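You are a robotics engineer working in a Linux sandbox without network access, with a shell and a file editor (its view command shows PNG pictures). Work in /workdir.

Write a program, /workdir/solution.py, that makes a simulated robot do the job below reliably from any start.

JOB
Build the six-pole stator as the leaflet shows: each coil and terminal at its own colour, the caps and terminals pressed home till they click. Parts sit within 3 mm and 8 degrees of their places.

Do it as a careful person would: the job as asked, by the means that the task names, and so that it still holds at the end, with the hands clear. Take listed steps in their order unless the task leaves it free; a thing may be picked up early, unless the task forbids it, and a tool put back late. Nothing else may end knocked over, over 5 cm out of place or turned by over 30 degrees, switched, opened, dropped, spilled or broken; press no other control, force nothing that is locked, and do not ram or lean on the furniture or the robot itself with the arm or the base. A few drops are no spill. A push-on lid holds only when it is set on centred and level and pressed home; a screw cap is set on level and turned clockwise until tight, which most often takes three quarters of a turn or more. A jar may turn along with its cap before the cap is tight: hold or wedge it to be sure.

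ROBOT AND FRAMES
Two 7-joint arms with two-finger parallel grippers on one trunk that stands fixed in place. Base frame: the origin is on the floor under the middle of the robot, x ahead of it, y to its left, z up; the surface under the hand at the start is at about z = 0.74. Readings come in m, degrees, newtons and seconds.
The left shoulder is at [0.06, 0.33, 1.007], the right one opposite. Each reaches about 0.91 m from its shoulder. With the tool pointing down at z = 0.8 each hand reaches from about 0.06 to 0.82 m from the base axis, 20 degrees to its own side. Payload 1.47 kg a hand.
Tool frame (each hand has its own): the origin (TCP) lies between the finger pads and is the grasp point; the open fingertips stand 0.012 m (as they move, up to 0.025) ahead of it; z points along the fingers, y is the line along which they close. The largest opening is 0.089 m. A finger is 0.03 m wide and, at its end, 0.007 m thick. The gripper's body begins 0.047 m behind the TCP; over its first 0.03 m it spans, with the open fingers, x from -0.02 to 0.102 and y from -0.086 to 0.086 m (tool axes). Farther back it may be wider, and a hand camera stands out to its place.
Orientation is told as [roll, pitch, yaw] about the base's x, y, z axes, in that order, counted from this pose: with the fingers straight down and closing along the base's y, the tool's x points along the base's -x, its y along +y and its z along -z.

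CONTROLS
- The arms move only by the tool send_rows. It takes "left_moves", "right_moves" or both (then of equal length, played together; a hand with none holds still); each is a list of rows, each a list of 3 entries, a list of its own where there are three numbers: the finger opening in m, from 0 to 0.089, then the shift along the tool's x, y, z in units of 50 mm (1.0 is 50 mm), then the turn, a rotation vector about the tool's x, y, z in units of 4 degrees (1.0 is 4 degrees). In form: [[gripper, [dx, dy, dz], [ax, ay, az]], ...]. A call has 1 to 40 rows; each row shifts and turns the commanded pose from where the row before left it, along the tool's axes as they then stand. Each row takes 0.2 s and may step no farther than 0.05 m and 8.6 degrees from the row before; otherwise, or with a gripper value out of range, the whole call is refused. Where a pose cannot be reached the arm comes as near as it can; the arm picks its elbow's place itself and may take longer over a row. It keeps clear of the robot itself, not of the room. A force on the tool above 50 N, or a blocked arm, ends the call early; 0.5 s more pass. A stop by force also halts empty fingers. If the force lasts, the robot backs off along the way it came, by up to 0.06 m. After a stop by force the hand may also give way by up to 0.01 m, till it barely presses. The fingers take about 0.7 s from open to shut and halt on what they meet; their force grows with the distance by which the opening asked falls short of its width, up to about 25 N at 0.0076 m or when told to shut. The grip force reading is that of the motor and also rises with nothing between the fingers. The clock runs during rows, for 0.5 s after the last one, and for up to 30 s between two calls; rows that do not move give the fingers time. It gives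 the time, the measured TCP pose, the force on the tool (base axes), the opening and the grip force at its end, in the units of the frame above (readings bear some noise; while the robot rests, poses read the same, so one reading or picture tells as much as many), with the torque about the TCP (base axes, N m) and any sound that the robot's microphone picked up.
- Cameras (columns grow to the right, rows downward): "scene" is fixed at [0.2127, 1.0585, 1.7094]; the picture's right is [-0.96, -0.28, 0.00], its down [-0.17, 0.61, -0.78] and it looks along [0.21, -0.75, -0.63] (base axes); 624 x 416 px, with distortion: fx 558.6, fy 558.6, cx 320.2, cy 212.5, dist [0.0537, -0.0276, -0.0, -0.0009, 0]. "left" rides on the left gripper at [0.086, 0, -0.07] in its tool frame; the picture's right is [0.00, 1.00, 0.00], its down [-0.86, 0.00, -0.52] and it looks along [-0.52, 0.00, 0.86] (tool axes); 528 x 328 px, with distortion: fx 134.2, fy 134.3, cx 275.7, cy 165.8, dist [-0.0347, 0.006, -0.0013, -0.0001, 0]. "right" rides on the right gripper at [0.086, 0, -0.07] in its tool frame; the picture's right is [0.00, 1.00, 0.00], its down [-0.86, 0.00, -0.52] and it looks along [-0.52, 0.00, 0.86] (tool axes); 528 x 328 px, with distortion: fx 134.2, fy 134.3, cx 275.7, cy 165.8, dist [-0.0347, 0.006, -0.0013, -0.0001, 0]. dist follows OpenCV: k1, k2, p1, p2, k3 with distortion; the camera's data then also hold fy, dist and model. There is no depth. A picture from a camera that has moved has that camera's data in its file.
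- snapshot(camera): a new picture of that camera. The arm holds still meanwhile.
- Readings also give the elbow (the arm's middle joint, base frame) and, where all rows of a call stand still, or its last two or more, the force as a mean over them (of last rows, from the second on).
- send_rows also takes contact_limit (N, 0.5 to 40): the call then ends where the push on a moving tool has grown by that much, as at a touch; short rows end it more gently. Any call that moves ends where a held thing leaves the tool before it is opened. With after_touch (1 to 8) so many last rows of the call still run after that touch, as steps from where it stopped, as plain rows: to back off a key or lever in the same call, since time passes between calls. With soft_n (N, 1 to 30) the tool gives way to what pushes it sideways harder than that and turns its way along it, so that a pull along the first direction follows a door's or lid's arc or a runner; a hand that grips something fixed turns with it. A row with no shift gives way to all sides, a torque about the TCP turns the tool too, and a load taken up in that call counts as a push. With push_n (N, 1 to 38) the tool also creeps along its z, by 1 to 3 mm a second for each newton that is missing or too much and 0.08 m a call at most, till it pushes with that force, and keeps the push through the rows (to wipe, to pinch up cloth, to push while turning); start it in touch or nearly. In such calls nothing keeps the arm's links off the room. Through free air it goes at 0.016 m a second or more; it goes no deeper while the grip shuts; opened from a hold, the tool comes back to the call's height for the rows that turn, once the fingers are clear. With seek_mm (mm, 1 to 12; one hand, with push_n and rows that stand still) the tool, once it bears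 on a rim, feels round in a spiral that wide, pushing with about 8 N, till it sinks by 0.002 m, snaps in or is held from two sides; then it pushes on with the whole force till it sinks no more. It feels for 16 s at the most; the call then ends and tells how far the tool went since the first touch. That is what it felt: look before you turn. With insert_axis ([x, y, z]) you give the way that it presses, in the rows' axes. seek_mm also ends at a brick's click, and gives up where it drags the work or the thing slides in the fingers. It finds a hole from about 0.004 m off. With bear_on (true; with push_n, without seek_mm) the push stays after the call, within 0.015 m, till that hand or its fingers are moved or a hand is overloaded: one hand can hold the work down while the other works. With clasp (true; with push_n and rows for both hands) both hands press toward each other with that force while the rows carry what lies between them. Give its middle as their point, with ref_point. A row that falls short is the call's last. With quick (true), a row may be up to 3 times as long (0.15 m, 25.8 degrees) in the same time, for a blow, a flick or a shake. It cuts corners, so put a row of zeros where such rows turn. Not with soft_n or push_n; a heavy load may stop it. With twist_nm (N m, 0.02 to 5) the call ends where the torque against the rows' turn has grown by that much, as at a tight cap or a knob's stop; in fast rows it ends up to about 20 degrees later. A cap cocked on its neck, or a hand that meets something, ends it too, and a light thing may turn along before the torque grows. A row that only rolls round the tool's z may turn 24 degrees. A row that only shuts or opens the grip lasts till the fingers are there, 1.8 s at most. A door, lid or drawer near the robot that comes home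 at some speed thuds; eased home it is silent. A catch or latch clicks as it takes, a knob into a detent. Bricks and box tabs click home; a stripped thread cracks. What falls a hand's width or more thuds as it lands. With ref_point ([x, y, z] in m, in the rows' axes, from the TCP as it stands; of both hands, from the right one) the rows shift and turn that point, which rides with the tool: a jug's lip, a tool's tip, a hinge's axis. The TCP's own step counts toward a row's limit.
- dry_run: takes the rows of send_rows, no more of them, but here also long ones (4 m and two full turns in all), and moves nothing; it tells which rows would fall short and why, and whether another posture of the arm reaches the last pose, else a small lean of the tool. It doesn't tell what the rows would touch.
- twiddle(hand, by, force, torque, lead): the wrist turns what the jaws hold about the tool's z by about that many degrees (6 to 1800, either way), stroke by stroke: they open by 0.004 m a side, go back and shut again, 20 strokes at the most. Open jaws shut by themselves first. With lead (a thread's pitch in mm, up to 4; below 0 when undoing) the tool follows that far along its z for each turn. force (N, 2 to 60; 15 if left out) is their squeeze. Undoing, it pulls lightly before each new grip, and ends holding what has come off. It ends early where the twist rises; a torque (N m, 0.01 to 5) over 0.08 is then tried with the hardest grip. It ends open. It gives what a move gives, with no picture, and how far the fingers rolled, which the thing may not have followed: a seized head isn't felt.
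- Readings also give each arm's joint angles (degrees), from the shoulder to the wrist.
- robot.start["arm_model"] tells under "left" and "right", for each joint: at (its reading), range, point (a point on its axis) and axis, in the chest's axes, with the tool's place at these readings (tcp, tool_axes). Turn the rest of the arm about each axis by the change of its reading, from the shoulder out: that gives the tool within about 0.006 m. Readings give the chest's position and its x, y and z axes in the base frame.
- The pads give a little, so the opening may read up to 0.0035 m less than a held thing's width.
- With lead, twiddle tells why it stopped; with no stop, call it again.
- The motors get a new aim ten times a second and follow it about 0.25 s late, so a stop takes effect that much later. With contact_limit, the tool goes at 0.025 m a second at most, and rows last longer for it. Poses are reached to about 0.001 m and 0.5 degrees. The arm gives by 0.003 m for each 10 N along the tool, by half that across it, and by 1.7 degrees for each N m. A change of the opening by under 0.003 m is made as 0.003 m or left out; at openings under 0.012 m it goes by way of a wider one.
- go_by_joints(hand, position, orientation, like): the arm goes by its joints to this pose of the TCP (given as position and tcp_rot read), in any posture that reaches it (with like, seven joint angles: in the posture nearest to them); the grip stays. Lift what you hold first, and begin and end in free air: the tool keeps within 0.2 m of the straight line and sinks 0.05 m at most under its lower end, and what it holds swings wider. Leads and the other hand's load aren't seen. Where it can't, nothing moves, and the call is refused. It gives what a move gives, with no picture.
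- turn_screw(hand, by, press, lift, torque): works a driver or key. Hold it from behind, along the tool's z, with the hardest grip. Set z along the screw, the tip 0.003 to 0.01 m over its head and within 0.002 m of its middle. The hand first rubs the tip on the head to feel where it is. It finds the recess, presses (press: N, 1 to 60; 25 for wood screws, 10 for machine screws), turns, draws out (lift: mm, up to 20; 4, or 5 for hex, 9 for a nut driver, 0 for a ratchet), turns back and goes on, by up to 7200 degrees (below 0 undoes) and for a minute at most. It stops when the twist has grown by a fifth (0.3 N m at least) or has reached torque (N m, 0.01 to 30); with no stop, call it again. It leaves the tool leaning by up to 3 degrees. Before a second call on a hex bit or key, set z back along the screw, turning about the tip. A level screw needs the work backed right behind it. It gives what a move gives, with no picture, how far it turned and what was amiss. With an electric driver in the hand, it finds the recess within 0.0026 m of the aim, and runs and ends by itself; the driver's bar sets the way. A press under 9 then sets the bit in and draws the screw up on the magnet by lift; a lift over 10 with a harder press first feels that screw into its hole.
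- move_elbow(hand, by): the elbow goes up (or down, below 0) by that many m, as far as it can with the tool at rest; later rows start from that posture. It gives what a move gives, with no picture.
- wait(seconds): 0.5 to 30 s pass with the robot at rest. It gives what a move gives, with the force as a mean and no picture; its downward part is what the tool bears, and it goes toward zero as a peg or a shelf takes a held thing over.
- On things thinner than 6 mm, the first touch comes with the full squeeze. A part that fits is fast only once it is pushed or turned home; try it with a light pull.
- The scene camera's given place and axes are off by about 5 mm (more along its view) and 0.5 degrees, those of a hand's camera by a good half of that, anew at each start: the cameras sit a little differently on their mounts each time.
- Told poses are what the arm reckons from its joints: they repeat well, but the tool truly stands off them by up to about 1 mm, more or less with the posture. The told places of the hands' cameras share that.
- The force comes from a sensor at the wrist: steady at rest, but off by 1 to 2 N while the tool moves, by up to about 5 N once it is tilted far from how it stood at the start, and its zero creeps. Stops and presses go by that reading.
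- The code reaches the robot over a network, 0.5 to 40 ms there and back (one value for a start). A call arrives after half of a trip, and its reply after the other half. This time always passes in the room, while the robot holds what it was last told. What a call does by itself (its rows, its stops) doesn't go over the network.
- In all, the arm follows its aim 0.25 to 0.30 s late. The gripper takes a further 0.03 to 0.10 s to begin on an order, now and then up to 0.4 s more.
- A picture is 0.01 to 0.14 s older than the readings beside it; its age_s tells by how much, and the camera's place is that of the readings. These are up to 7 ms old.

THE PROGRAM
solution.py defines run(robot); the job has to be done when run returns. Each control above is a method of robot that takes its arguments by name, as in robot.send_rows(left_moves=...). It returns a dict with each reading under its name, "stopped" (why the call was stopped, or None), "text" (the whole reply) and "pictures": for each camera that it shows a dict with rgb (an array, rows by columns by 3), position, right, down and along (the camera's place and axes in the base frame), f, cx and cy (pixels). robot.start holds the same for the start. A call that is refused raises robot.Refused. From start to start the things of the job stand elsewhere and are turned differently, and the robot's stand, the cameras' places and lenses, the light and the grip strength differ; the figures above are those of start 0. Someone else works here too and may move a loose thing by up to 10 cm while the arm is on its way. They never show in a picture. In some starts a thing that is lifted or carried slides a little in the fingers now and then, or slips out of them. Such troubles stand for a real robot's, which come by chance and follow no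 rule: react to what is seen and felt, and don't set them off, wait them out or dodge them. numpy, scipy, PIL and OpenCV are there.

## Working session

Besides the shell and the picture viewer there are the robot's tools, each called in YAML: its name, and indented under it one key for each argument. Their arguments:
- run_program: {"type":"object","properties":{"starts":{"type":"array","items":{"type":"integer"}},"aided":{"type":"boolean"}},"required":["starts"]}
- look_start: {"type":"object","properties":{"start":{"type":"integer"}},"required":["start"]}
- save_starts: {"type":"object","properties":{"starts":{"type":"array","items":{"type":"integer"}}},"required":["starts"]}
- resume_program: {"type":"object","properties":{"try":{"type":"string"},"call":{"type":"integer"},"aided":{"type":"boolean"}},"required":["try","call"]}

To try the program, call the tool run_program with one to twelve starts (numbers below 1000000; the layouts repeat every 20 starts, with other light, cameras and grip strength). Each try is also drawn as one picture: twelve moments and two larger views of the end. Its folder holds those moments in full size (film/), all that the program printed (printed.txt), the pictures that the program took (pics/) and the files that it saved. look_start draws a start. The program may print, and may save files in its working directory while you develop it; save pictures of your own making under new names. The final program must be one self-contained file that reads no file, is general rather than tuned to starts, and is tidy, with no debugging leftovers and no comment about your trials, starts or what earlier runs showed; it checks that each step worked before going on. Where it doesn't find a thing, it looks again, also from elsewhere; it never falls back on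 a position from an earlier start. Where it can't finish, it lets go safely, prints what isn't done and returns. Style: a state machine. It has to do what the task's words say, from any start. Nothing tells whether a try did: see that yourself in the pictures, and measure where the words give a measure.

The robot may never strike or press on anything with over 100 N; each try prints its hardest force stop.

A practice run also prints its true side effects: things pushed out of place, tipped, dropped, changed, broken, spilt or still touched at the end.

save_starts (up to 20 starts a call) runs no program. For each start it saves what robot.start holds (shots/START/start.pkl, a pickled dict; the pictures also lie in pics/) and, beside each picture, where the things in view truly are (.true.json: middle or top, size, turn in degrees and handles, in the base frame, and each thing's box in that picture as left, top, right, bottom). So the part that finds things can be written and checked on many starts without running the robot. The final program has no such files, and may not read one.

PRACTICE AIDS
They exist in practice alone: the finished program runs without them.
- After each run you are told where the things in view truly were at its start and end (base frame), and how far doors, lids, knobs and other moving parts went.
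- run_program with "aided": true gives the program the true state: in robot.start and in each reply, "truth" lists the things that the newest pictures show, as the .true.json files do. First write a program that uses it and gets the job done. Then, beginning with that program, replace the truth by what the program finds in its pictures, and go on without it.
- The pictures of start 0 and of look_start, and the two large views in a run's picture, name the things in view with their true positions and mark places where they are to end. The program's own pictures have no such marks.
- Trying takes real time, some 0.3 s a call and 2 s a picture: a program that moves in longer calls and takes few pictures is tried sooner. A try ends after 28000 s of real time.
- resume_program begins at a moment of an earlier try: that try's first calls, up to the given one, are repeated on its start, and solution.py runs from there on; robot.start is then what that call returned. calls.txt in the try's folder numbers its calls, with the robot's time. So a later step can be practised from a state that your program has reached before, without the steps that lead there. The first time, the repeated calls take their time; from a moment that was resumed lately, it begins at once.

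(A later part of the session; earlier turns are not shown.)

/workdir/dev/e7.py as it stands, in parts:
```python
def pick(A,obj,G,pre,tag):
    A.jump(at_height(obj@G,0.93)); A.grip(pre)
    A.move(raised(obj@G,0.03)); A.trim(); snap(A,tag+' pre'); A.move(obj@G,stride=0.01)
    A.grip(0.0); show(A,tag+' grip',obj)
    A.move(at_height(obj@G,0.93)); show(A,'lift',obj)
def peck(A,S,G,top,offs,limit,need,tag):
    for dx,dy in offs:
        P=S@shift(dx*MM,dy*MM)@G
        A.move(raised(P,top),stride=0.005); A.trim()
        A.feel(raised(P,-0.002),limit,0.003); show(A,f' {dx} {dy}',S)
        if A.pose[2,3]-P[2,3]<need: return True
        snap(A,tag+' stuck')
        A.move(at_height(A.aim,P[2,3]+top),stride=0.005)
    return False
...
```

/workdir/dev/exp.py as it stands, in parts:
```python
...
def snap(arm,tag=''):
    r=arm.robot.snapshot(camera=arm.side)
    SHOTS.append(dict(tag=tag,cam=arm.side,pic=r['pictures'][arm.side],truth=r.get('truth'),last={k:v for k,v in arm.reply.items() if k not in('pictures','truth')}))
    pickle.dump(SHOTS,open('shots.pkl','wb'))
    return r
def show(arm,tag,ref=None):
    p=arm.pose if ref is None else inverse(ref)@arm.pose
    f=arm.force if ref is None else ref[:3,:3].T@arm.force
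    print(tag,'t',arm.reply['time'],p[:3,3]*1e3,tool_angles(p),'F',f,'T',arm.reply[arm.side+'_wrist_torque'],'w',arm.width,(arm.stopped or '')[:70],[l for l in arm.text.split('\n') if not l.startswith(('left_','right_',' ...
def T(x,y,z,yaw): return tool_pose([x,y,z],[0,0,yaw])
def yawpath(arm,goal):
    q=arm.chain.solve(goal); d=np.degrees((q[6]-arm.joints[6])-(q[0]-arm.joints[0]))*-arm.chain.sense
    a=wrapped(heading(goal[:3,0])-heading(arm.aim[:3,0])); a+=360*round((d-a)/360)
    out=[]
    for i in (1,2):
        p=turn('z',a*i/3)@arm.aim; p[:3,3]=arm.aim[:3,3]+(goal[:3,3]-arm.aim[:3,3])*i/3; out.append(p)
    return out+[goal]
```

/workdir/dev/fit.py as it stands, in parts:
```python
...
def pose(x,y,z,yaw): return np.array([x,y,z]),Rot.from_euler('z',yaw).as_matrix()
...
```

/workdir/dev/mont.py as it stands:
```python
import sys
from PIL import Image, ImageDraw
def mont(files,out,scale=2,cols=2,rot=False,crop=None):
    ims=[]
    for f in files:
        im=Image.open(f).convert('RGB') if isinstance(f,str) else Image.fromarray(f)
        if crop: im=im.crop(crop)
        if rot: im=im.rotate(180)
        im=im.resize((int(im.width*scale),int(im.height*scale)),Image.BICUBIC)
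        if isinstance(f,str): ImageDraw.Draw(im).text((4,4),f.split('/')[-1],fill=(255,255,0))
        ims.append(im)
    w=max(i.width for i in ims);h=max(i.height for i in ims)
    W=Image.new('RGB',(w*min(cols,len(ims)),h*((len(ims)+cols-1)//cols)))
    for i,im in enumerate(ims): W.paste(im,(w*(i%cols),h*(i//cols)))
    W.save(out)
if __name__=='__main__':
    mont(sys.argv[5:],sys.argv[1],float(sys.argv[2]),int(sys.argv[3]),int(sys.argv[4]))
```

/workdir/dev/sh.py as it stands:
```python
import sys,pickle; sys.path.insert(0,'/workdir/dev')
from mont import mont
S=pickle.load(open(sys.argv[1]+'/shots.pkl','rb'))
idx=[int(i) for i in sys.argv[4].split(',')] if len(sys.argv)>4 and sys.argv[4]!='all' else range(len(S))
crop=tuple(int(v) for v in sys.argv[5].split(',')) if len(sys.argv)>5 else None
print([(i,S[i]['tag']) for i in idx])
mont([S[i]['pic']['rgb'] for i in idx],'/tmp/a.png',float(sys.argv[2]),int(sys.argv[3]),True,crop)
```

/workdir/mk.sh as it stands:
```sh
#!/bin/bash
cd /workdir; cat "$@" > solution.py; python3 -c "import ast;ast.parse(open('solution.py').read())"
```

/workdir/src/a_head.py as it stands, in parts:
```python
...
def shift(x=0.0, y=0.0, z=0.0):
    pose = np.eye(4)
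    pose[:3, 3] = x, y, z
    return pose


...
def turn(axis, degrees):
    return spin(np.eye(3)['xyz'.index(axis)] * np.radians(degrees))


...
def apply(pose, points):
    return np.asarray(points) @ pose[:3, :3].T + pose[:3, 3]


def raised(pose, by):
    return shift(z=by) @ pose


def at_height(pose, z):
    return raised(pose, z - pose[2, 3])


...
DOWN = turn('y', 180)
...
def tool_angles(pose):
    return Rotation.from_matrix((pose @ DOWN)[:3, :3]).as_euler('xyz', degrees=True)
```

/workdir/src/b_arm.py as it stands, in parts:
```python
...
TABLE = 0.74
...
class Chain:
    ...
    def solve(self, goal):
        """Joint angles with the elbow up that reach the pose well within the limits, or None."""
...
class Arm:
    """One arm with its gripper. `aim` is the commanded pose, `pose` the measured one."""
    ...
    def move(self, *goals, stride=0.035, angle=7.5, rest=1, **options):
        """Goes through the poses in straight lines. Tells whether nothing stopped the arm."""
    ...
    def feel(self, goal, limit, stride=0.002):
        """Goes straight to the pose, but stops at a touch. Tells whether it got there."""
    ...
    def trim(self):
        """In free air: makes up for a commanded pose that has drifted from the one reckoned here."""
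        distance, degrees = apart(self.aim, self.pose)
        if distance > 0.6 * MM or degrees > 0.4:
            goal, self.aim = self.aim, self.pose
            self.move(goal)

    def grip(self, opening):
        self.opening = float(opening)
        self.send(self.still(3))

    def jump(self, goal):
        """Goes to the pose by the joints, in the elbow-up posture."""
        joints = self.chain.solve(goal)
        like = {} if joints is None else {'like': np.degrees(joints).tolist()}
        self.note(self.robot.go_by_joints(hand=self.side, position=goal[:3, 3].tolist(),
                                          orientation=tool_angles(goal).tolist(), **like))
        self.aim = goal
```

run_program:
  starts: [1]
  aided: true

```text
start 1: the program ran to its end; ended at 64 s after 44 calls; force stops 0; side effects: none; picture: runs/009_start1/film.png
truly, at the start (base frame, m): yellow-topped pole coil middle [0.292, 0.081, 0.774], turned 46.0 degrees; green-topped pole coil middle [0.371, 0.246, 0.774], turned 108.0 degrees; red-topped pole coil middle [0.299, 0.354, 0.774], turned -151.0 degrees; yellow-topped pole coil middle [0.438, 0.111, 0.774], turned -124.0 degrees; green-topped pole coil middle [0.339, 0.16, 0.774], turned 13.0 degrees; red-topped pole coil middle [0.439, 0.353, 0.774], turned 53.0 degrees; cream pole wedge middle [0.48, 0.204, 0.774], turned 137.0 degrees; cream pole wedge middle [0.289, -0.079, 0.774], turned -19.0 degrees; cream pole wedge middle [0.342, 0.025, 0.774], turned 80.0 degrees; cream pole wedge middle [0.643, 0.364, 0.774], turned 112.0 degrees; cream pole wedge middle [0.494, 0.154, 0.774], turned 27.0 degrees; cream pole wedge middle [0.622, 0.088, 0.774], turned -127.0 degrees; black connection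 ring middle [0.506, -0.232, 0.747], turned -100.0 degrees; white push cap middle [0.444, -0.391, 0.747], turned 79.0 degrees; white push cap middle [0.391, -0.388, 0.747], turned 162.0 degrees; white push cap middle [0.522, -0.358, 0.747], turned -175.0 degrees
truly, at the end (base frame, m): yellow-topped pole coil middle [0.292, 0.081, 0.774], turned 46.0 degrees; red-topped pole coil middle [0.299, 0.354, 0.774], turned -151.0 degrees; yellow-topped pole coil middle [0.47, 0.018, 0.78], turned 90.0 degrees; green-topped pole coil middle [0.339, 0.16, 0.774], turned 13.0 degrees; cream pole wedge middle [0.289, -0.079, 0.774], turned -19.0 degrees; cream pole wedge middle [0.342, 0.025, 0.774], turned 80.0 degrees; cream pole wedge middle [0.643, 0.364, 0.774], turned 112.0 degrees; cream pole wedge middle [0.494, 0.154, 0.774], turned 27.0 degrees; cream pole wedge middle [0.622, 0.088, 0.774], turned -127.0 degrees; black connection ring middle [0.506, -0.232, 0.747], turned -100.0 degrees; white push cap middle [0.444, -0.391, 0.747], turned 79.0 degrees; white push cap middle [0.391, -0.388, 0.747], turned 162.0 degrees; white push cap middle [0.522, -0.358, 0.747], turned -175.0 degrees; yellow phase terminal middle [0.35, -0.287, 0.764], turned -90.0 degrees; green phase terminal middle [0.304, -0.171, 0.747], turned 86.0 degrees; red phase terminal middle [0.35, -0.245, 0.764], turned -90.0 degrees
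=== coil 90 180
coil grip t 10.6 [ 0.1 -0.2 81.9] [ -0.1   0.1 179.9] F [-0.  -0.  -0.1] T [-0.01, -0.01, 0.0] w 0.0199  []
lift t 12.1 [  0.6  -0.1 190. ] [ -0.1   0.1 179.9] F [-0.2 -0.1 -2.3] T [-0.05, 0.0, 0.0] w 0.0199  []
mouth t 21.4 [ -1.7   0.6 120.2] [ -0.1  -0.  179.8] F [ 0.3 -0.1 -2.2] T [-0.06, 0.01, -0.01] w 0.0199  []
 0.3 0 t 24.2 [-0.2  0.2 98.3] [ -0.1  -0.  179.8] F [ 0.3  0.3 -0.2] T [-0.05, -0.04, 0.0] w 0.0 stopped in row 8 (left hand): the held thing left the tool; the comman []
 0.3 0.8 t 29.9 [-0.3  0.9 92.5] [ -0.1  -0.  179.8] F [0.2 0.3 0.8] T [-0.02, -0.03, -0.01] w 0.0 stopped in row 12 (left hand): the force on the tool changed by as muc []
 0.3 -0.8 t 36.8 [ 0.2 -0.1 92.5] [ -0.1  -0.  179.8] F [0.5 0.6 0.5] T [-0.03, -0.03, 0.0] w 0.0 stopped in row 13 (left hand): the force on the tool changed by as muc []
 0.3 1.6 t 42.7 [ 0.4  1.8 92.6] [ -0.1  -0.  179.8] F [0.4 0.5 0.7] T [-0.02, -0.02, 0.01] w 0.0 stopped in row 12 (left hand): the force on the tool changed by as muc []
 0.3 -1.6 t 48.5 [ 0.6 -0.7 92.5] [ -0.1  -0.  179.8] F [-0.   0.1 -0.1] T [-0.01, -0.01, 0.0] w 0.0 stopped in row 12 (left hand): the force on the tool changed by as muc []
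 0.3 0.4 t 55.3 [ 0.5  0.1 92.7] [  -0.1    0.  -179.7] F [0.1 0.1 0. ] T [-0.03, -0.02, 0.0] w 0.0 stopped in row 12 (left hand): the force on the tool changed by as muc []
 0.3 -0.4 t 62.2 [ 0.3 -0.2 92.6] [  0.4  -0.  179.8] F [-0.   0.1  0. ] T [-0.01, -0.02, -0.01] w 0.0 stopped in row 12 (left hand): the force on the tool changed by as muc []
```

```bash
cd /workdir; grep -v "^lift" runs/009_start1/printed.txt | sed 's/stopped in row.*//; s/ T \[[^]]*\]//' | cut -c1-130 | head -70
```

```text
=== coil 90 180
coil grip t 10.6 [ 0.1 -0.2 81.9] [ -0.1   0.1 179.9] F [-0.  -0.  -0.1] w 0.0199  []
mouth t 21.4 [ -1.7   0.6 120.2] [ -0.1  -0.  179.8] F [ 0.3 -0.1 -2.2] w 0.0199  []
 0.3 0 t 24.2 [-0.2  0.2 98.3] [ -0.1  -0.  179.8] F [ 0.3  0.3 -0.2] w 0.0 
 0.3 0.8 t 29.9 [-0.3  0.9 92.5] [ -0.1  -0.  179.8] F [0.2 0.3 0.8] w 0.0 
 0.3 -0.8 t 36.8 [ 0.2 -0.1 92.5] [ -0.1  -0.  179.8] F [0.5 0.6 0.5] w 0.0 
 0.3 1.6 t 42.7 [ 0.4  1.8 92.6] [ -0.1  -0.  179.8] F [0.4 0.5 0.7] w 0.0 
 0.3 -1.6 t 48.5 [ 0.6 -0.7 92.5] [ -0.1  -0.  179.8] F [-0.   0.1 -0.1] w 0.0 
 0.3 0.4 t 55.3 [ 0.5  0.1 92.7] [  -0.1    0.  -179.7] F [0.1 0.1 0. ] w 0.0 
 0.3 -0.4 t 62.2 [ 0.3 -0.2 92.6] [  0.4  -0.  179.8] F [-0.   0.1  0. ] w 0.0 
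```

```bash
cd /workdir; python3 - <<'EOF'
p='/workdir/dev/e7.py'; s=open(p).read()
s=s.replace("        if A.pose[2,3]-P[2,3]<need: return True","        if A.width<0.002: print('LOST',A.stopped); return True\n        if A.pose[2,3]-P[2,3]<need: return True")
s=s.replace("show(A,'lift',obj)","show(A,'lift',obj) if A.stopped else None")
open(p,'w').write(s)
EOF
./mk.sh src/a_head.py src/b_arm.py dev/exp.py dev/e7.py
```

```text
(no output)
```

run_program:
  starts: [1]
  aided: true

```text
start 1: the program ran to its end; ended at 384 s after 254 calls; force stops 0; side effects: none; picture: runs/010_start1/film.png
truly, at the start (base frame, m): yellow-topped pole coil middle [0.292, 0.081, 0.774], turned 46.0 degrees; green-topped pole coil middle [0.371, 0.246, 0.774], turned 108.0 degrees; red-topped pole coil middle [0.299, 0.354, 0.774], turned -151.0 degrees; yellow-topped pole coil middle [0.438, 0.111, 0.774], turned -124.0 degrees; green-topped pole coil middle [0.339, 0.16, 0.774], turned 13.0 degrees; red-topped pole coil middle [0.439, 0.353, 0.774], turned 53.0 degrees; cream pole wedge middle [0.48, 0.204, 0.774], turned 137.0 degrees; cream pole wedge middle [0.289, -0.079, 0.774], turned -19.0 degrees; cream pole wedge middle [0.342, 0.025, 0.774], turned 80.0 degrees; cream pole wedge middle [0.643, 0.364, 0.774], turned 112.0 degrees; cream pole wedge middle [0.494, 0.154, 0.774], turned 27.0 degrees; cream pole wedge middle [0.622, 0.088, 0.774], turned -127.0 degrees; black connection ring middle [0.506, -0.232, 0.747], turned -100.0 degrees; white push cap middle [0.444, -0.391, 0.747], turned 79.0 degrees; white push cap middle [0.391, -0.388, 0.747], turned 162.0 degrees; white push cap middle [0.522, -0.358, 0.747], turned -175.0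 degrees
truly, at the end (base frame, m): yellow-topped pole coil middle [0.469, -0.078, 0.78], turned -87.0 degrees; green-topped pole coil middle [0.429, -0.005, 0.78], turned 153.0 degrees; red-topped pole coil middle [0.511, -0.005, 0.78], turned 27.0 degrees; yellow-topped pole coil middle [0.377, 0.113, 0.757], turned -65.0 degrees; green-topped pole coil middle [0.511, -0.055, 0.78], turned -27.0 degrees; red-topped pole coil middle [0.428, -0.053, 0.78], turned -147.0 degrees; cream pole wedge middle [0.445, 0.016, 0.78], turned 120.0 degrees; cream pole wedge middle [0.443, -0.075, 0.78], turned -119.0 degrees; cream pole wedge middle [0.417, -0.029, 0.78], turned -179.0 degrees; cream pole wedge middle [0.522, -0.03, 0.78], turned 0.0 degrees; cream pole wedge middle [0.496, 0.016, 0.78], turned 59.0 degrees; cream pole wedge middle [0.495, -0.075, 0.78], turned -58.0 degrees; black connection ring middle [0.506, -0.232, 0.747], turned -100.0 degrees; white push cap middle [0.444, -0.391, 0.747], turned 79.0 degrees; white push cap middle [0.391, -0.388, 0.747], turned 162.0 degrees; white push cap middle [0.522, -0.358, 0.747], turned -175.0 degrees
ft hand): the force on the tool changed by as muc []
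open t 265.4 [ 1.7  0.3 85.1] [  0.1  -0.1 179.9] F [ 1.1 -1.5  2.2] T [-0.07, -0.01, -0.03] w 0.0115  []
up t 266.6 [  2.    0.1 134.3] [  0.1  -0.1 180. ] F [ 0.1  0.  -0.1] T [-0.01, -0.01, -0.01] w 0.012  []
=== wedge 240 180
wedge grip t 277.7 [ 0.9 -0.  82.4] [  0.    0.  179.9] F [-0.4  0.2  0.3] T [-0.07, -0.02, -0.01] w 0.0079  []
 0 0 t 292.1 [ 0.9 -0.1 84.8] [ -0.1  -0.1 179.9] F [-0.  -0.1  0.3] T [-0.05, 0.02, 0.0] w 0.0079 stopped in row 21 (left hand): the force on the tool changed by as muc []
open t 293.5 [ 1.3  0.1 85.3] [ -0.1  -0.  179.9] F [0.8 0.1 1.1] T [-0.02, 0.03, 0.0] w 0.0112  []
up t 294.6 [  0.3   0.1 134.1] [ -0.1  -0.1 179.9] F [-0.2 -0.6  0.3] T [-0.09, -0.04, -0.01] w 0.012  []
=== wedge 300 180
wedge grip t 305.6 [ 0.7  0.1 82.7] [  0.   -0.  179.7] F [-0.2 -0.3  0.1] T [-0.01, 0.04, 0.0] w 0.0079  []
 0 0 t 317.4 [ 1.5 -0.  90.6] [  0.3  -0.2 180. ] F [0.  0.2 0.6] T [-0.01, 0.02, 0.0] w 0.0079 stopped in row 20 (left hand): the force on the tool changed by as muc []
 0 0.8 t 326.6 [ 0.1  0.7 91.4] [ -0.2   0.  180. ] F [-0.  -0.2 -0.2] T [0.0, -0.02, 0.0] w 0.0079 stopped in row 19 (left hand): the force on the tool changed by as muc []
 0 -0.8 t 334.9 [ 0.8 -1.  90. ] [ -0.2   0.  180. ] F [-0.1  0.1 -0.4] T [-0.03, 0.01, 0.0] w 0.0079 stopped in row 19 (left hand): the force on the tool changed by as muc []
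 1 0 t 341.9 [  2.3  -0.5 126. ] [  -0.1   -0.2 -179.9] F [-0.6 -0.   0. ] T [0.0, 0.04, -0.01] w 0.0079 stopped in row 8 (left hand): the force on the tool changed by as much []
 -1 0 t 350.3 [ 0.3  0.  84.8] [  -0.1   -0.2 -179.9] F [ 0.1 -0.5  0.5] T [0.0, -0.02, 0.0] w 0.0079 stopped in row 21 (left hand): the force on the tool changed by as muc []
open t 351.6 [ 0.5  0.1 85.4] [ -0.1  -0.2 180. ] F [ 0.4 -0.8  1.2] T [-0.04, -0.01, -0.02] w 0.0115  []
up t 352.8 [ -0.9   0.2 134.4] [  -0.1   -0.2 -179.9] F [ 0.1  0.1 -0.3] T [-0.01, 0.0, -0.01] w 0.012  []
=== wedge 0 180
wedge grip t 363.0 [ 1.2  0.3 82.3] [  -0.1   -0.  -179.8] F [-0.   0.2  0.2] T [-0.01, 0.0, -0.01] w 0.0079  []
 0 0 t 376.5 [ 1.2  0.1 84.6] [  0.    0.  179.9] F [-0.1  0.2  0.3] T [-0.02, 0.02, -0.01] w 0.0079 stopped in row 21 (left hand): the force on the tool changed by as muc []
open t 377.6 [ 1.6  0.1 85. ] [  0.    0.  179.9] F [1.  0.1 0.6] T [-0.05, -0.01, 0.0] w 0.0115  []
up t 378.8 [  1.   -0.1 134.1] [  0.    0.  179.9] F [-0.1  0.  -0.1] T [-0.02, -0.01, -0.01] w 0.012  []
```

```bash
cd /workdir; grep -v "^lift" runs/010_start1/printed.txt | sed 's/stopped in row.*//; s/ T \[[^]]*\]//' | cut -c1-130 | head -60
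```

```text
=== coil 90 180
coil grip t 10.6 [ 0.1  0.4 81.5] [  0.    0.  179.9] F [ 0.   0.1 -0.1] w 0.0199  []
mouth t 22.4 [ -2.2   0.3 120.2] [   0.     0.1 -179.9] F [-0.2 -0.   0. ] w 0.0  []
 0.3 0 t 26.7 [ 0.   0.4 80.1] [   0.     0.1 -179.9] F [ 0.1  0.3 -0.2] w 0.0  []
LOST None
=== coil 270 180
coil grip t 39.2 [-0.2  0.2 82.1] [   0.     0.  -179.8] F [ 0.1 -0.1  0.1] w 0.0199  []
mouth t 48.4 [ -1.5  -0.5 120.3] [  0.1  -0.1 179.8] F [ 0.1  0.  -2.3] w 0.0199  []
 0.3 0 t 52.8 [ 0.4  0.  82.2] [  0.1  -0.  179.8] F [-0.9 -0.8  1.6] w 0.0199  []
=== coil 150 0
coil grip t 66.0 [-0.3  0.  81.3] [-0.   0.1 -0.1] F [ 0.2 -0.2 -0.1] w 0.0199  []
mouth t 73.6 [ -1.2  -0.1 121.3] [-0.3 -0.2  0.3] F [ 0.2 -0.5 -2.4] w 0.0199  []
 0.3 0 t 78.9 [ 0.   0.  81.6] [ 0.1  0.1 -0.2] F [0.7 0.3 0.7] w 0.0199  []
=== coil 330 180
coil grip t 89.8 [-0.1 -0.2 81.7] [   0.1    0.1 -179.8] F [-0.   0.3 -0.3] w 0.0199  []
mouth t 96.4 [ -1.3   0.4 120.3] [   0.    -0.1 -179.9] F [-0.3  0.1 -2.1] w 0.0199  []
 0.3 0 t 100.9 [ 0.1  0.1 84.6] [   0.     0.  -179.9] F [-0.1  0.2 -2.3] w 0.0199 
=== coil 30 180
coil grip t 114.4 [ 0.1 -0.  81.6] [  0.   -0.1 180. ] F [ 0.1 -0.2  0.1] w 0.0199  []
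mouth t 124.6 [ -1.8  -0.4 120.1] [  0.2  -0.2 179.8] F [-0.2  0.2 -2.2] w 0.0199  []
 0.3 0 t 129.9 [ 1.  -0.8 82.1] [ -0.2   0.1 179.8] F [-0.4  0.8  2.2] w 0.0199  []
=== coil 210 180
coil grip t 142.7 [ 0.5  0.3 82.2] [   0.     0.  -179.8] F [ 0.2 -0.   0. ] w 0.0199  []
mouth t 154.4 [ -1.6   0.7 120.2] [  0.3  -0.1 179.6] F [ 0.3 -0.2 -1.8] w 0.0199  []
 0.3 0 t 159.7 [ 0.2  0.1 81.9] [  -0.2    0.  -179.9] F [-0.1 -1.6  2.9] w 0.0199  []
=== wedge 60 180
wedge grip t 173.1 [ 1.   0.4 82.3] [  0.3   0.  179.9] F [-0.1  0.3 -0.2] w 0.0079  []
 0 0 t 184.8 [ 1.4 -0.5 84.4] [   0.4   -0.1 -179.7] F [-0.  1.  1.] w 0.0079 
open t 186.2 [ 1.4 -0.3 85.1] [   0.4   -0.1 -179.8] F [0.4 2.  1.5] w 0.0115  []
up t 187.3 [  1.2   0.  134.8] [   0.4   -0.1 -179.8] F [0.2 0.3 0. ] w 0.012  []
=== wedge 120 180
wedge grip t 196.3 [ 1.2  0.3 82.1] [ -0.1  -0.2 180. ] F [0.2 0.2 0.2] w 0.0079  []
 0 0 t 207.0 [ 1.2 -0.4 84. ] [   0.     0.1 -179.9] F [ 0.2 -0.3 -0.4] w 0.0079 
open t 208.3 [ 0.8 -0.3 85. ] [   0.     0.1 -179.9] F [ 0.7 -1.5  0.8] w 0.0115  []
up t 209.5 [  1.1   0.3 135.1] [   0.     0.1 -179.9] F [ 0.3 -0.1 -0.1] w 0.012  []
=== wedge 180 180
wedge grip t 218.8 [ 1.  -0.6 82.7] [  -0.3   -0.2 -179.8] F [ 0.  -0.2  0.2] w 0.0079  []
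 0 0 t 236.9 [ 0.7  0.1 90.7] [  0.3   0.2 180. ] F [ 0.1 -0.1 -0.1] w 0.0079 
 0 0.8 t 246.2 [ 0.9  0.9 90.8] [  0.1  -0.1 179.9] F [-0.2 -0.4 -0.2] w 0.0079 
 0 -0.8 t 255.3 [ 0.4 -0.4 91.8] [  0.1  -0.1 180. ] F [ 0.1 -0.3 -0.4] w 0.0079 
 1 0 t 264.1 [ 1.8  0.5 84. ] [  0.1  -0.1 180. ] F [ 0.1 -0.7 -0.2] w 0.0079 
open t 265.4 [ 1.7  0.3 85.1] [  0.1  -0.1 179.9] F [ 1.1 -1.5  2.2] w 0.0115  []
up t 266.6 [  2.    0.1 134.3] [  0.1  -0.1 180. ] F [ 0.1  0.  -0.1] w 0.012  []
=== wedge 240 180
wedge grip t 277.7 [ 0.9 -0.  82.4] [  0.    0.  179.9] F [-0.4  0.2  0.3] w 0.0079  []
 0 0 t 292.1 [ 0.9 -0.1 84.8] [ -0.1  -0.1 179.9] F [-0.  -0.1  0.3] w 0.0079 
open t 293.5 [ 1.3  0.1 85.3] [ -0.1  -0.  179.9] F [0.8 0.1 1.1] w 0.0112  []
up t 294.6 [  0.3   0.1 134.1] [ -0.1  -0.1 179.9] F [-0.2 -0.6  0.3] w 0.012  []
=== wedge 300 180
wedge grip t 305.6 [ 0.7  0.1 82.7] [  0.   -0.  179.7] F [-0.2 -0.3  0.1] w 0.0079  []
 0 0 t 317.4 [ 1.5 -0.  90.6] [  0.3  -0.2 180. ] F [0.  0.2 0.6] w 0.0079 
 0 0.8 t 326.6 [ 0.1  0.7 91.4] [ -0.2   0.  180. ] F [-0.  -0.2 -0.2] w 0.0079 
 0 -0.8 t 334.9 [ 0.8 -1.  90. ] [ -0.2   0.  180. ] F [-0.1  0.1 -0.4] w 0.0079 
 1 0 t 341.9 [  2.3  -0.5 126. ] [  -0.1   -0.2 -179.9] F [-0.6 -0.   0. ] w 0.0079 
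 -1 0 t 350.3 [ 0.3  0.  84.8] [  -0.1   -0.2 -179.9] F [ 0.1 -0.5  0.5] w 0.0079 
open t 351.6 [ 0.5  0.1 85.4] [ -0.1  -0.2 180. ] F [ 0.4 -0.8  1.2] w 0.0115  []
up t 352.8 [ -0.9   0.2 134.4] [  -0.1   -0.2 -179.9] F [ 0.1  0.1 -0.3] w 0.012  []
=== wedge 0 180
wedge grip t 363.0 [ 1.2  0.3 82.3] [  -0.1   -0.  -179.8] F [-0.   0.2  0.2] w 0.0079  []
 0 0 t 376.5 [ 1.2  0.1 84.6] [  0.    0.  179.9] F [-0.1  0.2  0.3] w 0.0079 
```

```bash
cd /workdir; head -30 runs/010_start1/calls.txt | cut -c1-200; grep -n "^lift" runs/010_start1/printed.txt; head -22 runs/009_start1/calls.txt | cut -c1-200; python3 dev/sh.py runs/010_start1 1.5 2 0,1,2,3
```

```text
1 2.7 s go_by_joints
2 4.6 s go_by_joints
3 6.1 s send_rows
4 7.5 s send_rows
5 7.5 s snapshot
6 9.0 s send_rows
7 10.6 s send_rows
8 12.2 s send_rows
9 18.9 s send_rows
10 20.1 s send_rows
11 21.0 s send_rows
12 21.0 s snapshot
13 22.4 s send_rows
14 22.4 s snapshot
15 23.3 s send_rows
16 26.7 s send_rows
17 28.0 s send_rows
18 29.2 s send_rows
19 29.2 s snapshot
20 30.3 s send_rows
21 32.6 s go_by_joints
22 34.7 s send_rows
23 36.1 s send_rows
24 36.1 s snapshot
25 37.6 s send_rows
26 39.2 s send_rows
27 40.7 s send_rows
28 45.8 s send_rows
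29 47.1 s send_rows
30 47.1 s snapshot
3:lift t 12.2 [  0.1  -0.1 190.2] [  0.1  -0.  179.9] F [-0.2 -0.1  0. ] T [-0.05, 0.0, -0.01] w 0.0 stopped in row 5 (left hand): the held thing left the tool; the comman ['heard: thud']
1 2.7 s go_by_joints
2 4.5 s go_by_joints
3 6.1 s send_rows
4 7.4 s send_rows
5 7.5 s snapshot
6 9.0 s send_rows
7 10.6 s send_rows
8 12.1 s send_rows
9 18.9 s send_rows
10 20.0 s send_rows
11 20.0 s snapshot
12 21.4 s send_rows
13 21.4 s snapshot
14 22.3 s send_rows
15 24.2 s send_rows
16 24.2 s snapshot
17 26.0 s send_rows
18 26.9 s send_rows
19 29.9 s send_rows
20 29.9 s snapshot
21 31.9 s send_rows
22 32.8 s send_rows
[(0, 'coil pre'), (1, 'coil over'), (2, 'coil mouth'), (3, 'coil done')]
```

View /tmp/a.png

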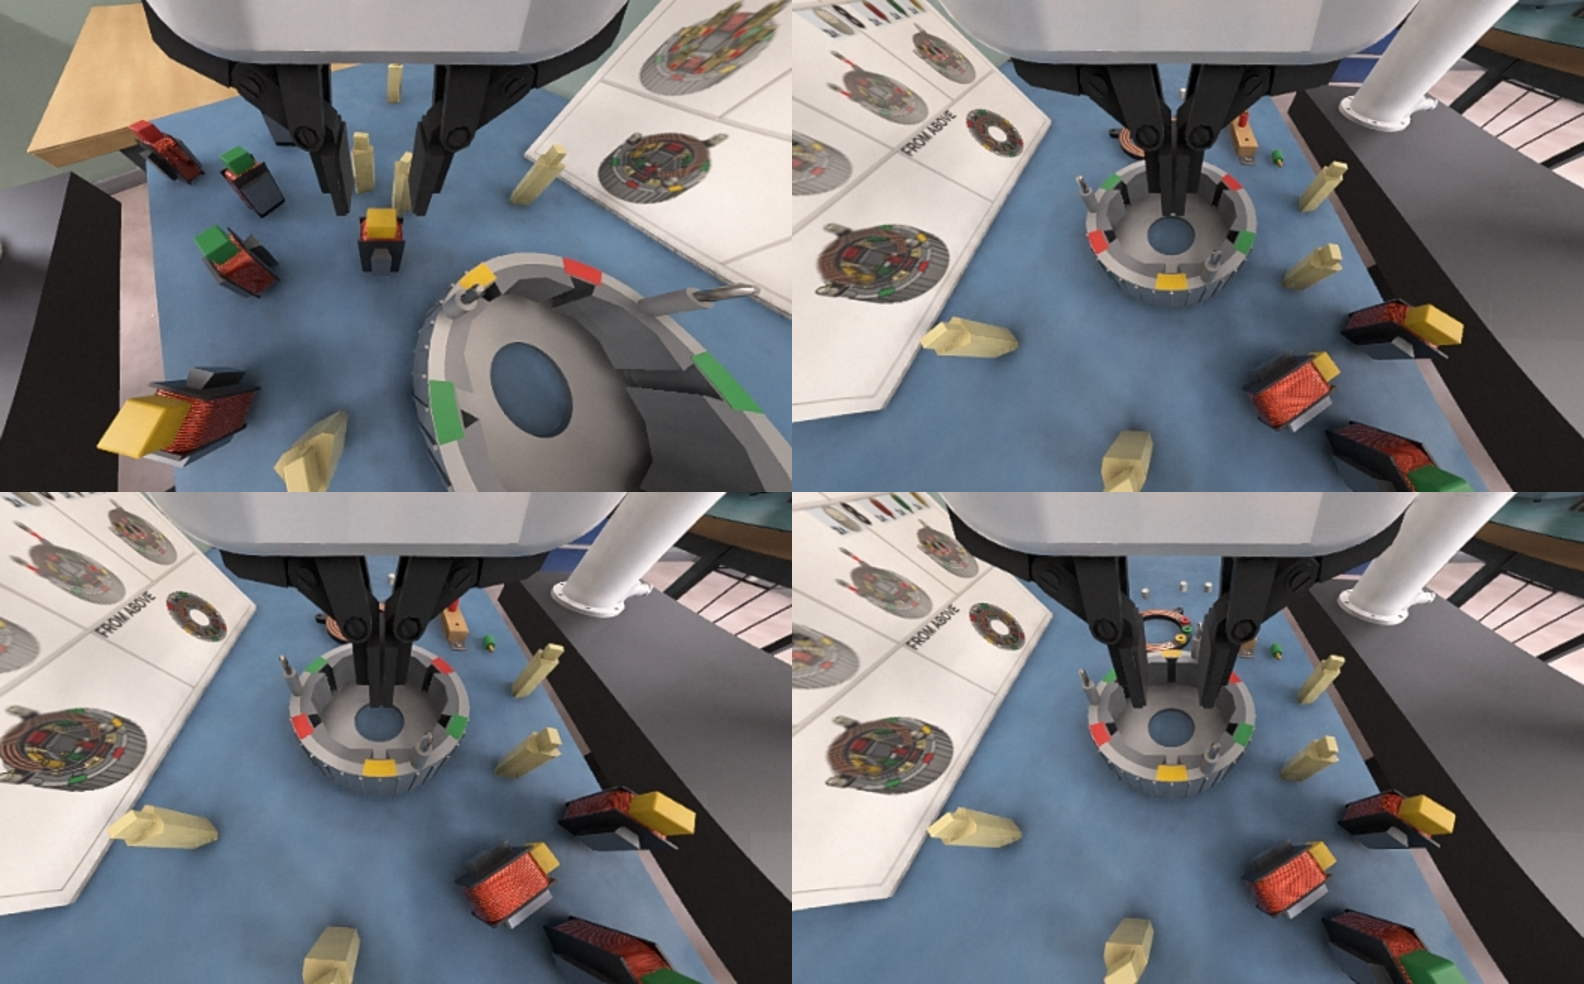

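```bash
cd /workdir; python3 - <<'EOF'
import pickle,numpy as np
c,D,dv,o=pickle.load(open('dev/ba4.pkl','rb'))
for x in o: print(x['name'],np.round(x['pose'][:3]*1e3,1),np.degrees(x['pose'][3]))
EOF
python3 - <<'EOF'
s=open('/workdir/dev/e7.py').read().split('def run')[0]
s+='''
def press(A,top,tag):
    """closed fingertips on a point"""
    P=shift(*top)@shift(z=0.0248)@turn('z',-90)@DOWN
    A.move(at_height(A.aim,0.89)); A.grip(0.0); A.move(at_height(P,0.89)); A.move(raised(P,0.012)); A.trim()
    A.feel(raised(P,-0.01),4); show(A,tag+' touch',HH)
    for k in range(8):
        A.move(raised(A.aim,-0.002),stride=0.002); show(A,'  push',HH)
        if A.stopped or A.force[2]>38: break
    A.move(at_height(A.aim,0.89)); A.trim(); snap(A,tag+' pressed')
HH=shift(0.4696,-0.030,TABLE)
def run(robot):
    L=Arm(robot,'left'); A=Arm(robot,'right'); H=HH
    L.jump(T(0.3,0.45,1.0,90))
    ring=shift(0.4942,-0.2296,TABLE)@turn('z',-10)
    G=turn('z',56)@shift(0.052,0,0.001+0.0257)@turn('z',-90)@DOWN
    print('=== ring'); pick(A,ring,G,0.035,'ring'); snap(A,'ring held')
    S=raised(H,0.075)
    A.move(*yawpath(A,at_height(S@G,0.93))); A.move(raised(S@G,0.022)); A.trim(); snap(A,'ring over')
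    if not peck(A,S,G,0.018,[(0,0),(1,0),(-1,0),(0,1),(0,-1),(1,1),(-1,-1),(1,-1),(-1,1)],6,0.004,'ring'): return
    snap(A,'ring in'); A.grip(0.03); A.move(at_height(A.aim,0.89)); snap(A,'ring done')
    for (x,y),a in zip([(0.444,-0.391),(0.391,-0.388),(0.522,-0.358)],(0,112,-112)):
        cap=shift(x,y,TABLE); G=shift(z=0.004+0.0256)@turn('z',-90)@DOWN
        S=H@turn('z',a)@shift(0.076,0,0.084)@turn('z',-a)
        print('=== cap',a); pick(A,cap,G,0.03,'cap'); snap(A,'cap held')
        A.move(*yawpath(A,at_height(S@G,0.93))); A.move(raised(S@G,0.012)); A.trim(); snap(A,'cap over')
        A.feel(raised(S@G,-0.002),4,0.001); show(A,'touch',S); snap(A,'cap touch')
        if a==0:
            for k in range(8):
                A.move(raised(A.aim,-0.0015),stride=0.0015); show(A,'  push',S)
                if A.stopped or A.force[2]>30: break
            A.move(raised(A.aim,A.force[2]*0.0003))
        A.grip(0.025); A.move(at_height(A.aim,0.89)); snap(A,'cap set')
        press(A,apply(S,[0,0,0.015]),'cap')
    for (x,y),a in zip([(0.350,-0.245),(0.350,-0.287)],(210,150)):
        t=shift(x,y,0.7455); G=shift(z=0.016+0.0256)@turn('z',0)@DOWN
        S=H@turn('z',a)@shift(0.0529,0,0.077)@turn('z',180)
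        print('=== term',a); pick(A,t,G,0.03,'term'); snap(A,'term held')
        A.move(*yawpath(A,at_height(S@G,0.93))); A.move(raised(S@G,0.017)); A.trim(); snap(A,'term over')
        A.feel(raised(S@G,-0.002),4,0.001); show(A,'touch',S); snap(A,'term touch')
        if a==210:
            for k in range(8):
                A.move(raised(A.aim,-0.0015),stride=0.0015); show(A,'  push',S)
                if A.stopped or A.force[2]>30: break
            A.move(raised(A.aim,A.force[2]*0.0003))
        A.grip(0.025); A.move(at_height(A.aim,0.90)); snap(A,'term set')
        press(A,apply(S,[0,0,0.037]),'term')
    t=shift(0.304,-0.171,0.747)@turn('z',86)@turn('y',-90)@shift(z=-0.0185)
    G=shift(0.006,0,0.025)@turn('y',45)@shift(0.015,0,0.0256)@DOWN
    print('=== lying',tool_angles(t@G),(t@G)[:3,3],A.chain.solve(t@G))
    A.move(at_height(A.aim,0.95)); snap(A,'end')
'''
s=s.replace("0.89)); A.grip(0.0); A.move(at_height(P,0.89))","0.91)); A.grip(0.0); A.move(at_height(P,0.91))")
open('/workdir/dev/e8.py','w').write(s)
EOF
./mk.sh src/a_head.py src/b_arm.py dev/exp.py dev/e8.py
```

```text
house [469.5 -30.  740. ] 0.16958705177838157
coil [300.3 356.1 740. ] -150.8094939150175
coil [438.2 112.4 740. ] -124.22838297456467
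wedge [642.  366.4 740. ] 112.17553324745744
ring [ 494.5 -230.1  740. ] -10.105140066933332
cap [ 390.3 -388.3  740. ] -2.650866336204994e-08
cap [ 443.5 -391.2  740. ] 5.936677960727097e-09
```

run_program:
  starts: [21]
  aided: true

```text
start 21: the program ran to its end; ended at 58 s after 56 calls; force stops 0; side effects: st ring is still touched; picture: runs/011_start21/film.png
truly, at the start (base frame, m): yellow-topped pole coil middle [0.292, 0.081, 0.774], turned 46.0 degrees; green-topped pole coil middle [0.371, 0.246, 0.774], turned 108.0 degrees; red-topped pole coil middle [0.299, 0.354, 0.774], turned -151.0 degrees; yellow-topped pole coil middle [0.438, 0.111, 0.774], turned -124.0 degrees; green-topped pole coil middle [0.339, 0.16, 0.774], turned 13.0 degrees; red-topped pole coil middle [0.439, 0.353, 0.774], turned 53.0 degrees; cream pole wedge middle [0.48, 0.204, 0.774], turned 137.0 degrees; cream pole wedge middle [0.289, -0.079, 0.774], turned -19.0 degrees; cream pole wedge middle [0.342, 0.025, 0.774], turned 80.0 degrees; cream pole wedge middle [0.643, 0.364, 0.774], turned 112.0 degrees; cream pole wedge middle [0.494, 0.154, 0.774], turned 27.0 degrees; cream pole wedge middle [0.622, 0.088, 0.774], turned -127.0 degrees; black connection ring middle [0.506, -0.232, 0.747], turned -100.0 degrees; white push cap middle [0.444, -0.391, 0.747], turned 79.0 degrees; white push cap middle [0.391, -0.388, 0.747], turned 162.0 degrees; white push cap middle [0.522, -0.358, 0.747], turned -175.0 degrees
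truly, at the end (base frame, m): yellow-topped pole coil middle [0.292, 0.081, 0.774], turned 46.0 degrees; green-topped pole coil middle [0.371, 0.246, 0.774], turned 108.0 degrees; red-topped pole coil middle [0.299, 0.354, 0.774], turned -151.0 degrees; yellow-topped pole coil middle [0.438, 0.111, 0.774], turned -124.0 degrees; green-topped pole coil middle [0.339, 0.16, 0.774], turned 13.0 degrees; red-topped pole coil middle [0.439, 0.353, 0.774], turned 53.0 degrees; cream pole wedge middle [0.48, 0.204, 0.774], turned 137.0 degrees; cream pole wedge middle [0.289, -0.079, 0.774], turned -19.0 degrees; cream pole wedge middle [0.342, 0.025, 0.774], turned 80.0 degrees; cream pole wedge middle [0.643, 0.364, 0.774], turned 112.0 degrees; cream pole wedge middle [0.494, 0.154, 0.774], turned 27.0 degrees; cream pole wedge middle [0.622, 0.088, 0.774], turned -127.0 degrees; black connection ring middle [0.479, -0.029, 0.84], turned -92.0 degrees; white push cap middle [0.444, -0.391, 0.747], turned 79.0 degrees; white push cap middle [0.391, -0.388, 0.747], turned 162.0 degrees; white push cap middle [0.522, -0.358, 0.747], turned -175.0 degrees
=== ring
ring grip t 15.1 [28.7 42.9 27.3] [  0.1   0.1 -34.1] F [-0.1 -0.3  0.3] T [-0.01, -0.01, 0.01] w 0.0211  []
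 0 0 t 22.5 [30.  44.1 42.3] [ -0.1   0.1 -33.9] F [-0.3  1.  -0.8] T [-0.01, -0.03, 0.06] w 0.0211 stopped in row 4 (right hand): the force on the tool changed by as muc []
 1 0 t 27.0 [30.1 44.2 40.2] [ -0.2   0.1 -33.9] F [-0.1  0.2 -1.5] T [0.05, -0.05, 0.01] w 0.0216 stopped in row 5 (right hand): the force on the tool changed by as muc []
 -1 0 t 31.3 [28.5 43.9 41.6] [  0.2  -0.2 -33.3] F [ 3.   1.8 -1.1] T [0.03, -0.14, 0.2] w 0.0211 stopped in row 4 (right hand): the force on the tool changed by as muc []
 0 1 t 35.7 [29.1 44.2 39.6] [ -0.4   0.  -33.5] F [ 0.5  0.5 -1.6] T [0.05, -0.06, 0.05] w 0.0211 stopped in row 4 (right hand): the force on the tool changed by as muc []
 0 -1 t 40.2 [29.6 43.7 41. ] [  0.2   0.5 -33.8] F [ 2.5  3.7 -1.6] T [0.1, -0.02, 0.29] w 0.0211 stopped in row 4 (right hand): the force on the tool changed by as muc []
 1 1 t 44.5 [30.4 44.4 39.8] [ -0.6  -0.3 -34.1] F [-0.2  0.5 -1.3] T [0.03, -0.03, 0.0] w 0.0211 stopped in row 4 (right hand): the force on the tool changed by as muc []
 -1 -1 t 48.7 [27.8 42.7 43.6] [  0.   -0.1 -34.1] F [0.4 0.1 0.6] T [-0.03, -0.1, 0.02] w 0.0211 stopped in row 3 (right hand): the force on the tool changed by as muc []
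 1 -1 t 52.8 [30.2 41.8 43.3] [  0.   -0.  -34.1] F [ 0.1  0.3 -0.4] T [0.0, -0.1, 0.02] w 0.0211 stopped in row 3 (right hand): the force on the tool changed by as muc []
 -1 1 t 57.0 [28.5 43.9 43.5] [  0.2  -0.1 -33.4] F [ 1.1  0.8 -0.7] T [0.02, -0.13, 0.08] w 0.0211 stopped in row 4 (right hand): the force on the tool changed by as muc []
```

```bash
cd /workdir; sed 's/stopped in row [0-9]* (right hand)//; s/ T \[[^]]*\]//' runs/011_start21/printed.txt | cut -c1-170 | head -75
```

```text
=== ring
ring grip t 15.1 [28.7 42.9 27.3] [  0.1   0.1 -34.1] F [-0.1 -0.3  0.3] w 0.0211  []
 0 0 t 22.5 [30.  44.1 42.3] [ -0.1   0.1 -33.9] F [-0.3  1.  -0.8] w 0.0211 : the force on the tool changed by as muc []
 1 0 t 27.0 [30.1 44.2 40.2] [ -0.2   0.1 -33.9] F [-0.1  0.2 -1.5] w 0.0216 : the force on the tool changed by as muc []
 -1 0 t 31.3 [28.5 43.9 41.6] [  0.2  -0.2 -33.3] F [ 3.   1.8 -1.1] w 0.0211 : the force on the tool changed by as muc []
 0 1 t 35.7 [29.1 44.2 39.6] [ -0.4   0.  -33.5] F [ 0.5  0.5 -1.6] w 0.0211 : the force on the tool changed by as muc []
 0 -1 t 40.2 [29.6 43.7 41. ] [  0.2   0.5 -33.8] F [ 2.5  3.7 -1.6] w 0.0211 : the force on the tool changed by as muc []
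 1 1 t 44.5 [30.4 44.4 39.8] [ -0.6  -0.3 -34.1] F [-0.2  0.5 -1.3] w 0.0211 : the force on the tool changed by as muc []
 -1 -1 t 48.7 [27.8 42.7 43.6] [  0.   -0.1 -34.1] F [0.4 0.1 0.6] w 0.0211 : the force on the tool changed by as muc []
 1 -1 t 52.8 [30.2 41.8 43.3] [  0.   -0.  -34.1] F [ 0.1  0.3 -0.4] w 0.0211 : the force on the tool changed by as muc []
 -1 1 t 57.0 [28.5 43.9 43.5] [  0.2  -0.1 -33.4] F [ 1.1  0.8 -0.7] w 0.0211 : the force on the tool changed by as muc []
```

```bash
cd /workdir; python3 dev/sh.py runs/011_start21 2.6 2 0,1,2,3 110,30,430,260
```

```text
[(0, 'ring pre'), (1, 'ring held'), (2, 'ring over'), (3, 'ring stuck')]
```

View /tmp/a.png

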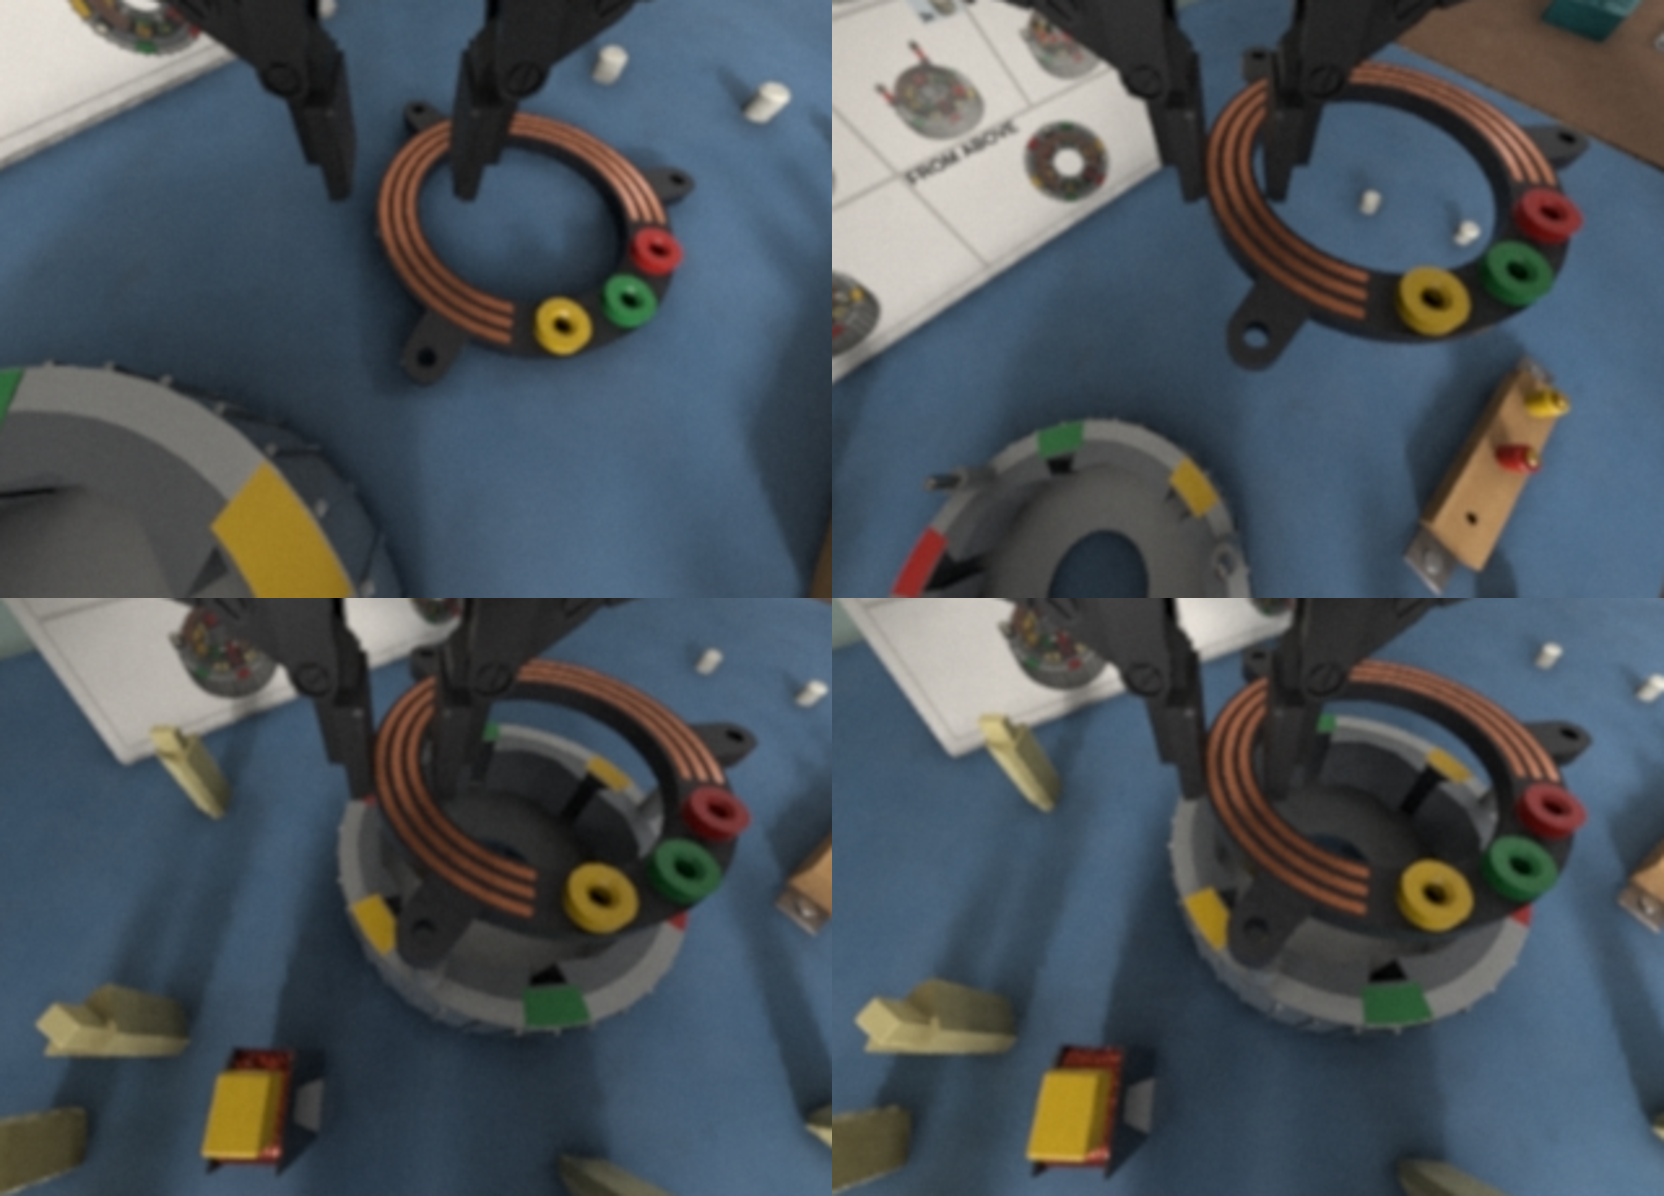

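```bash
cd /workdir; cat > dev/e9.py <<'EOF'
def run(robot):
    L=Arm(robot,'left'); R=Arm(robot,'right')
    pickle.dump({k:v for k,v in robot.start.items()},open('start.pkl','wb'))
    R.jump(T(0.25,-0.55,1.03,-60))
    for A,s in ((L,1),(R,-1)):
        for x,y,yaw in ((0.33,0.14,5),(0.55,0.14,5),(0.55,0.42,5),(0.33,0.42,30),(0.42,0.28,180)):
            g=T(x,s*y,0.97,s*yaw)
            if yaw==5 and x==0.33: A.jump(g)
            else: A.move(*yawpath(A,g))
            snap(A,'survey')
        for x,y,yaw in ((0.46,0.03,180),(0.5,0.0,270),(0.54,0.03,90)):
            A.move(*yawpath(A,T(x,s*y,0.90,s*yaw))); snap(A,'mid')
        A.move(at_height(A.aim,1.03)); A.jump(T(0.25,s*0.55,1.03,s*60))
EOF
./mk.sh src/a_head.py src/b_arm.py dev/exp.py dev/e9.py
```

```text
(no output)
```

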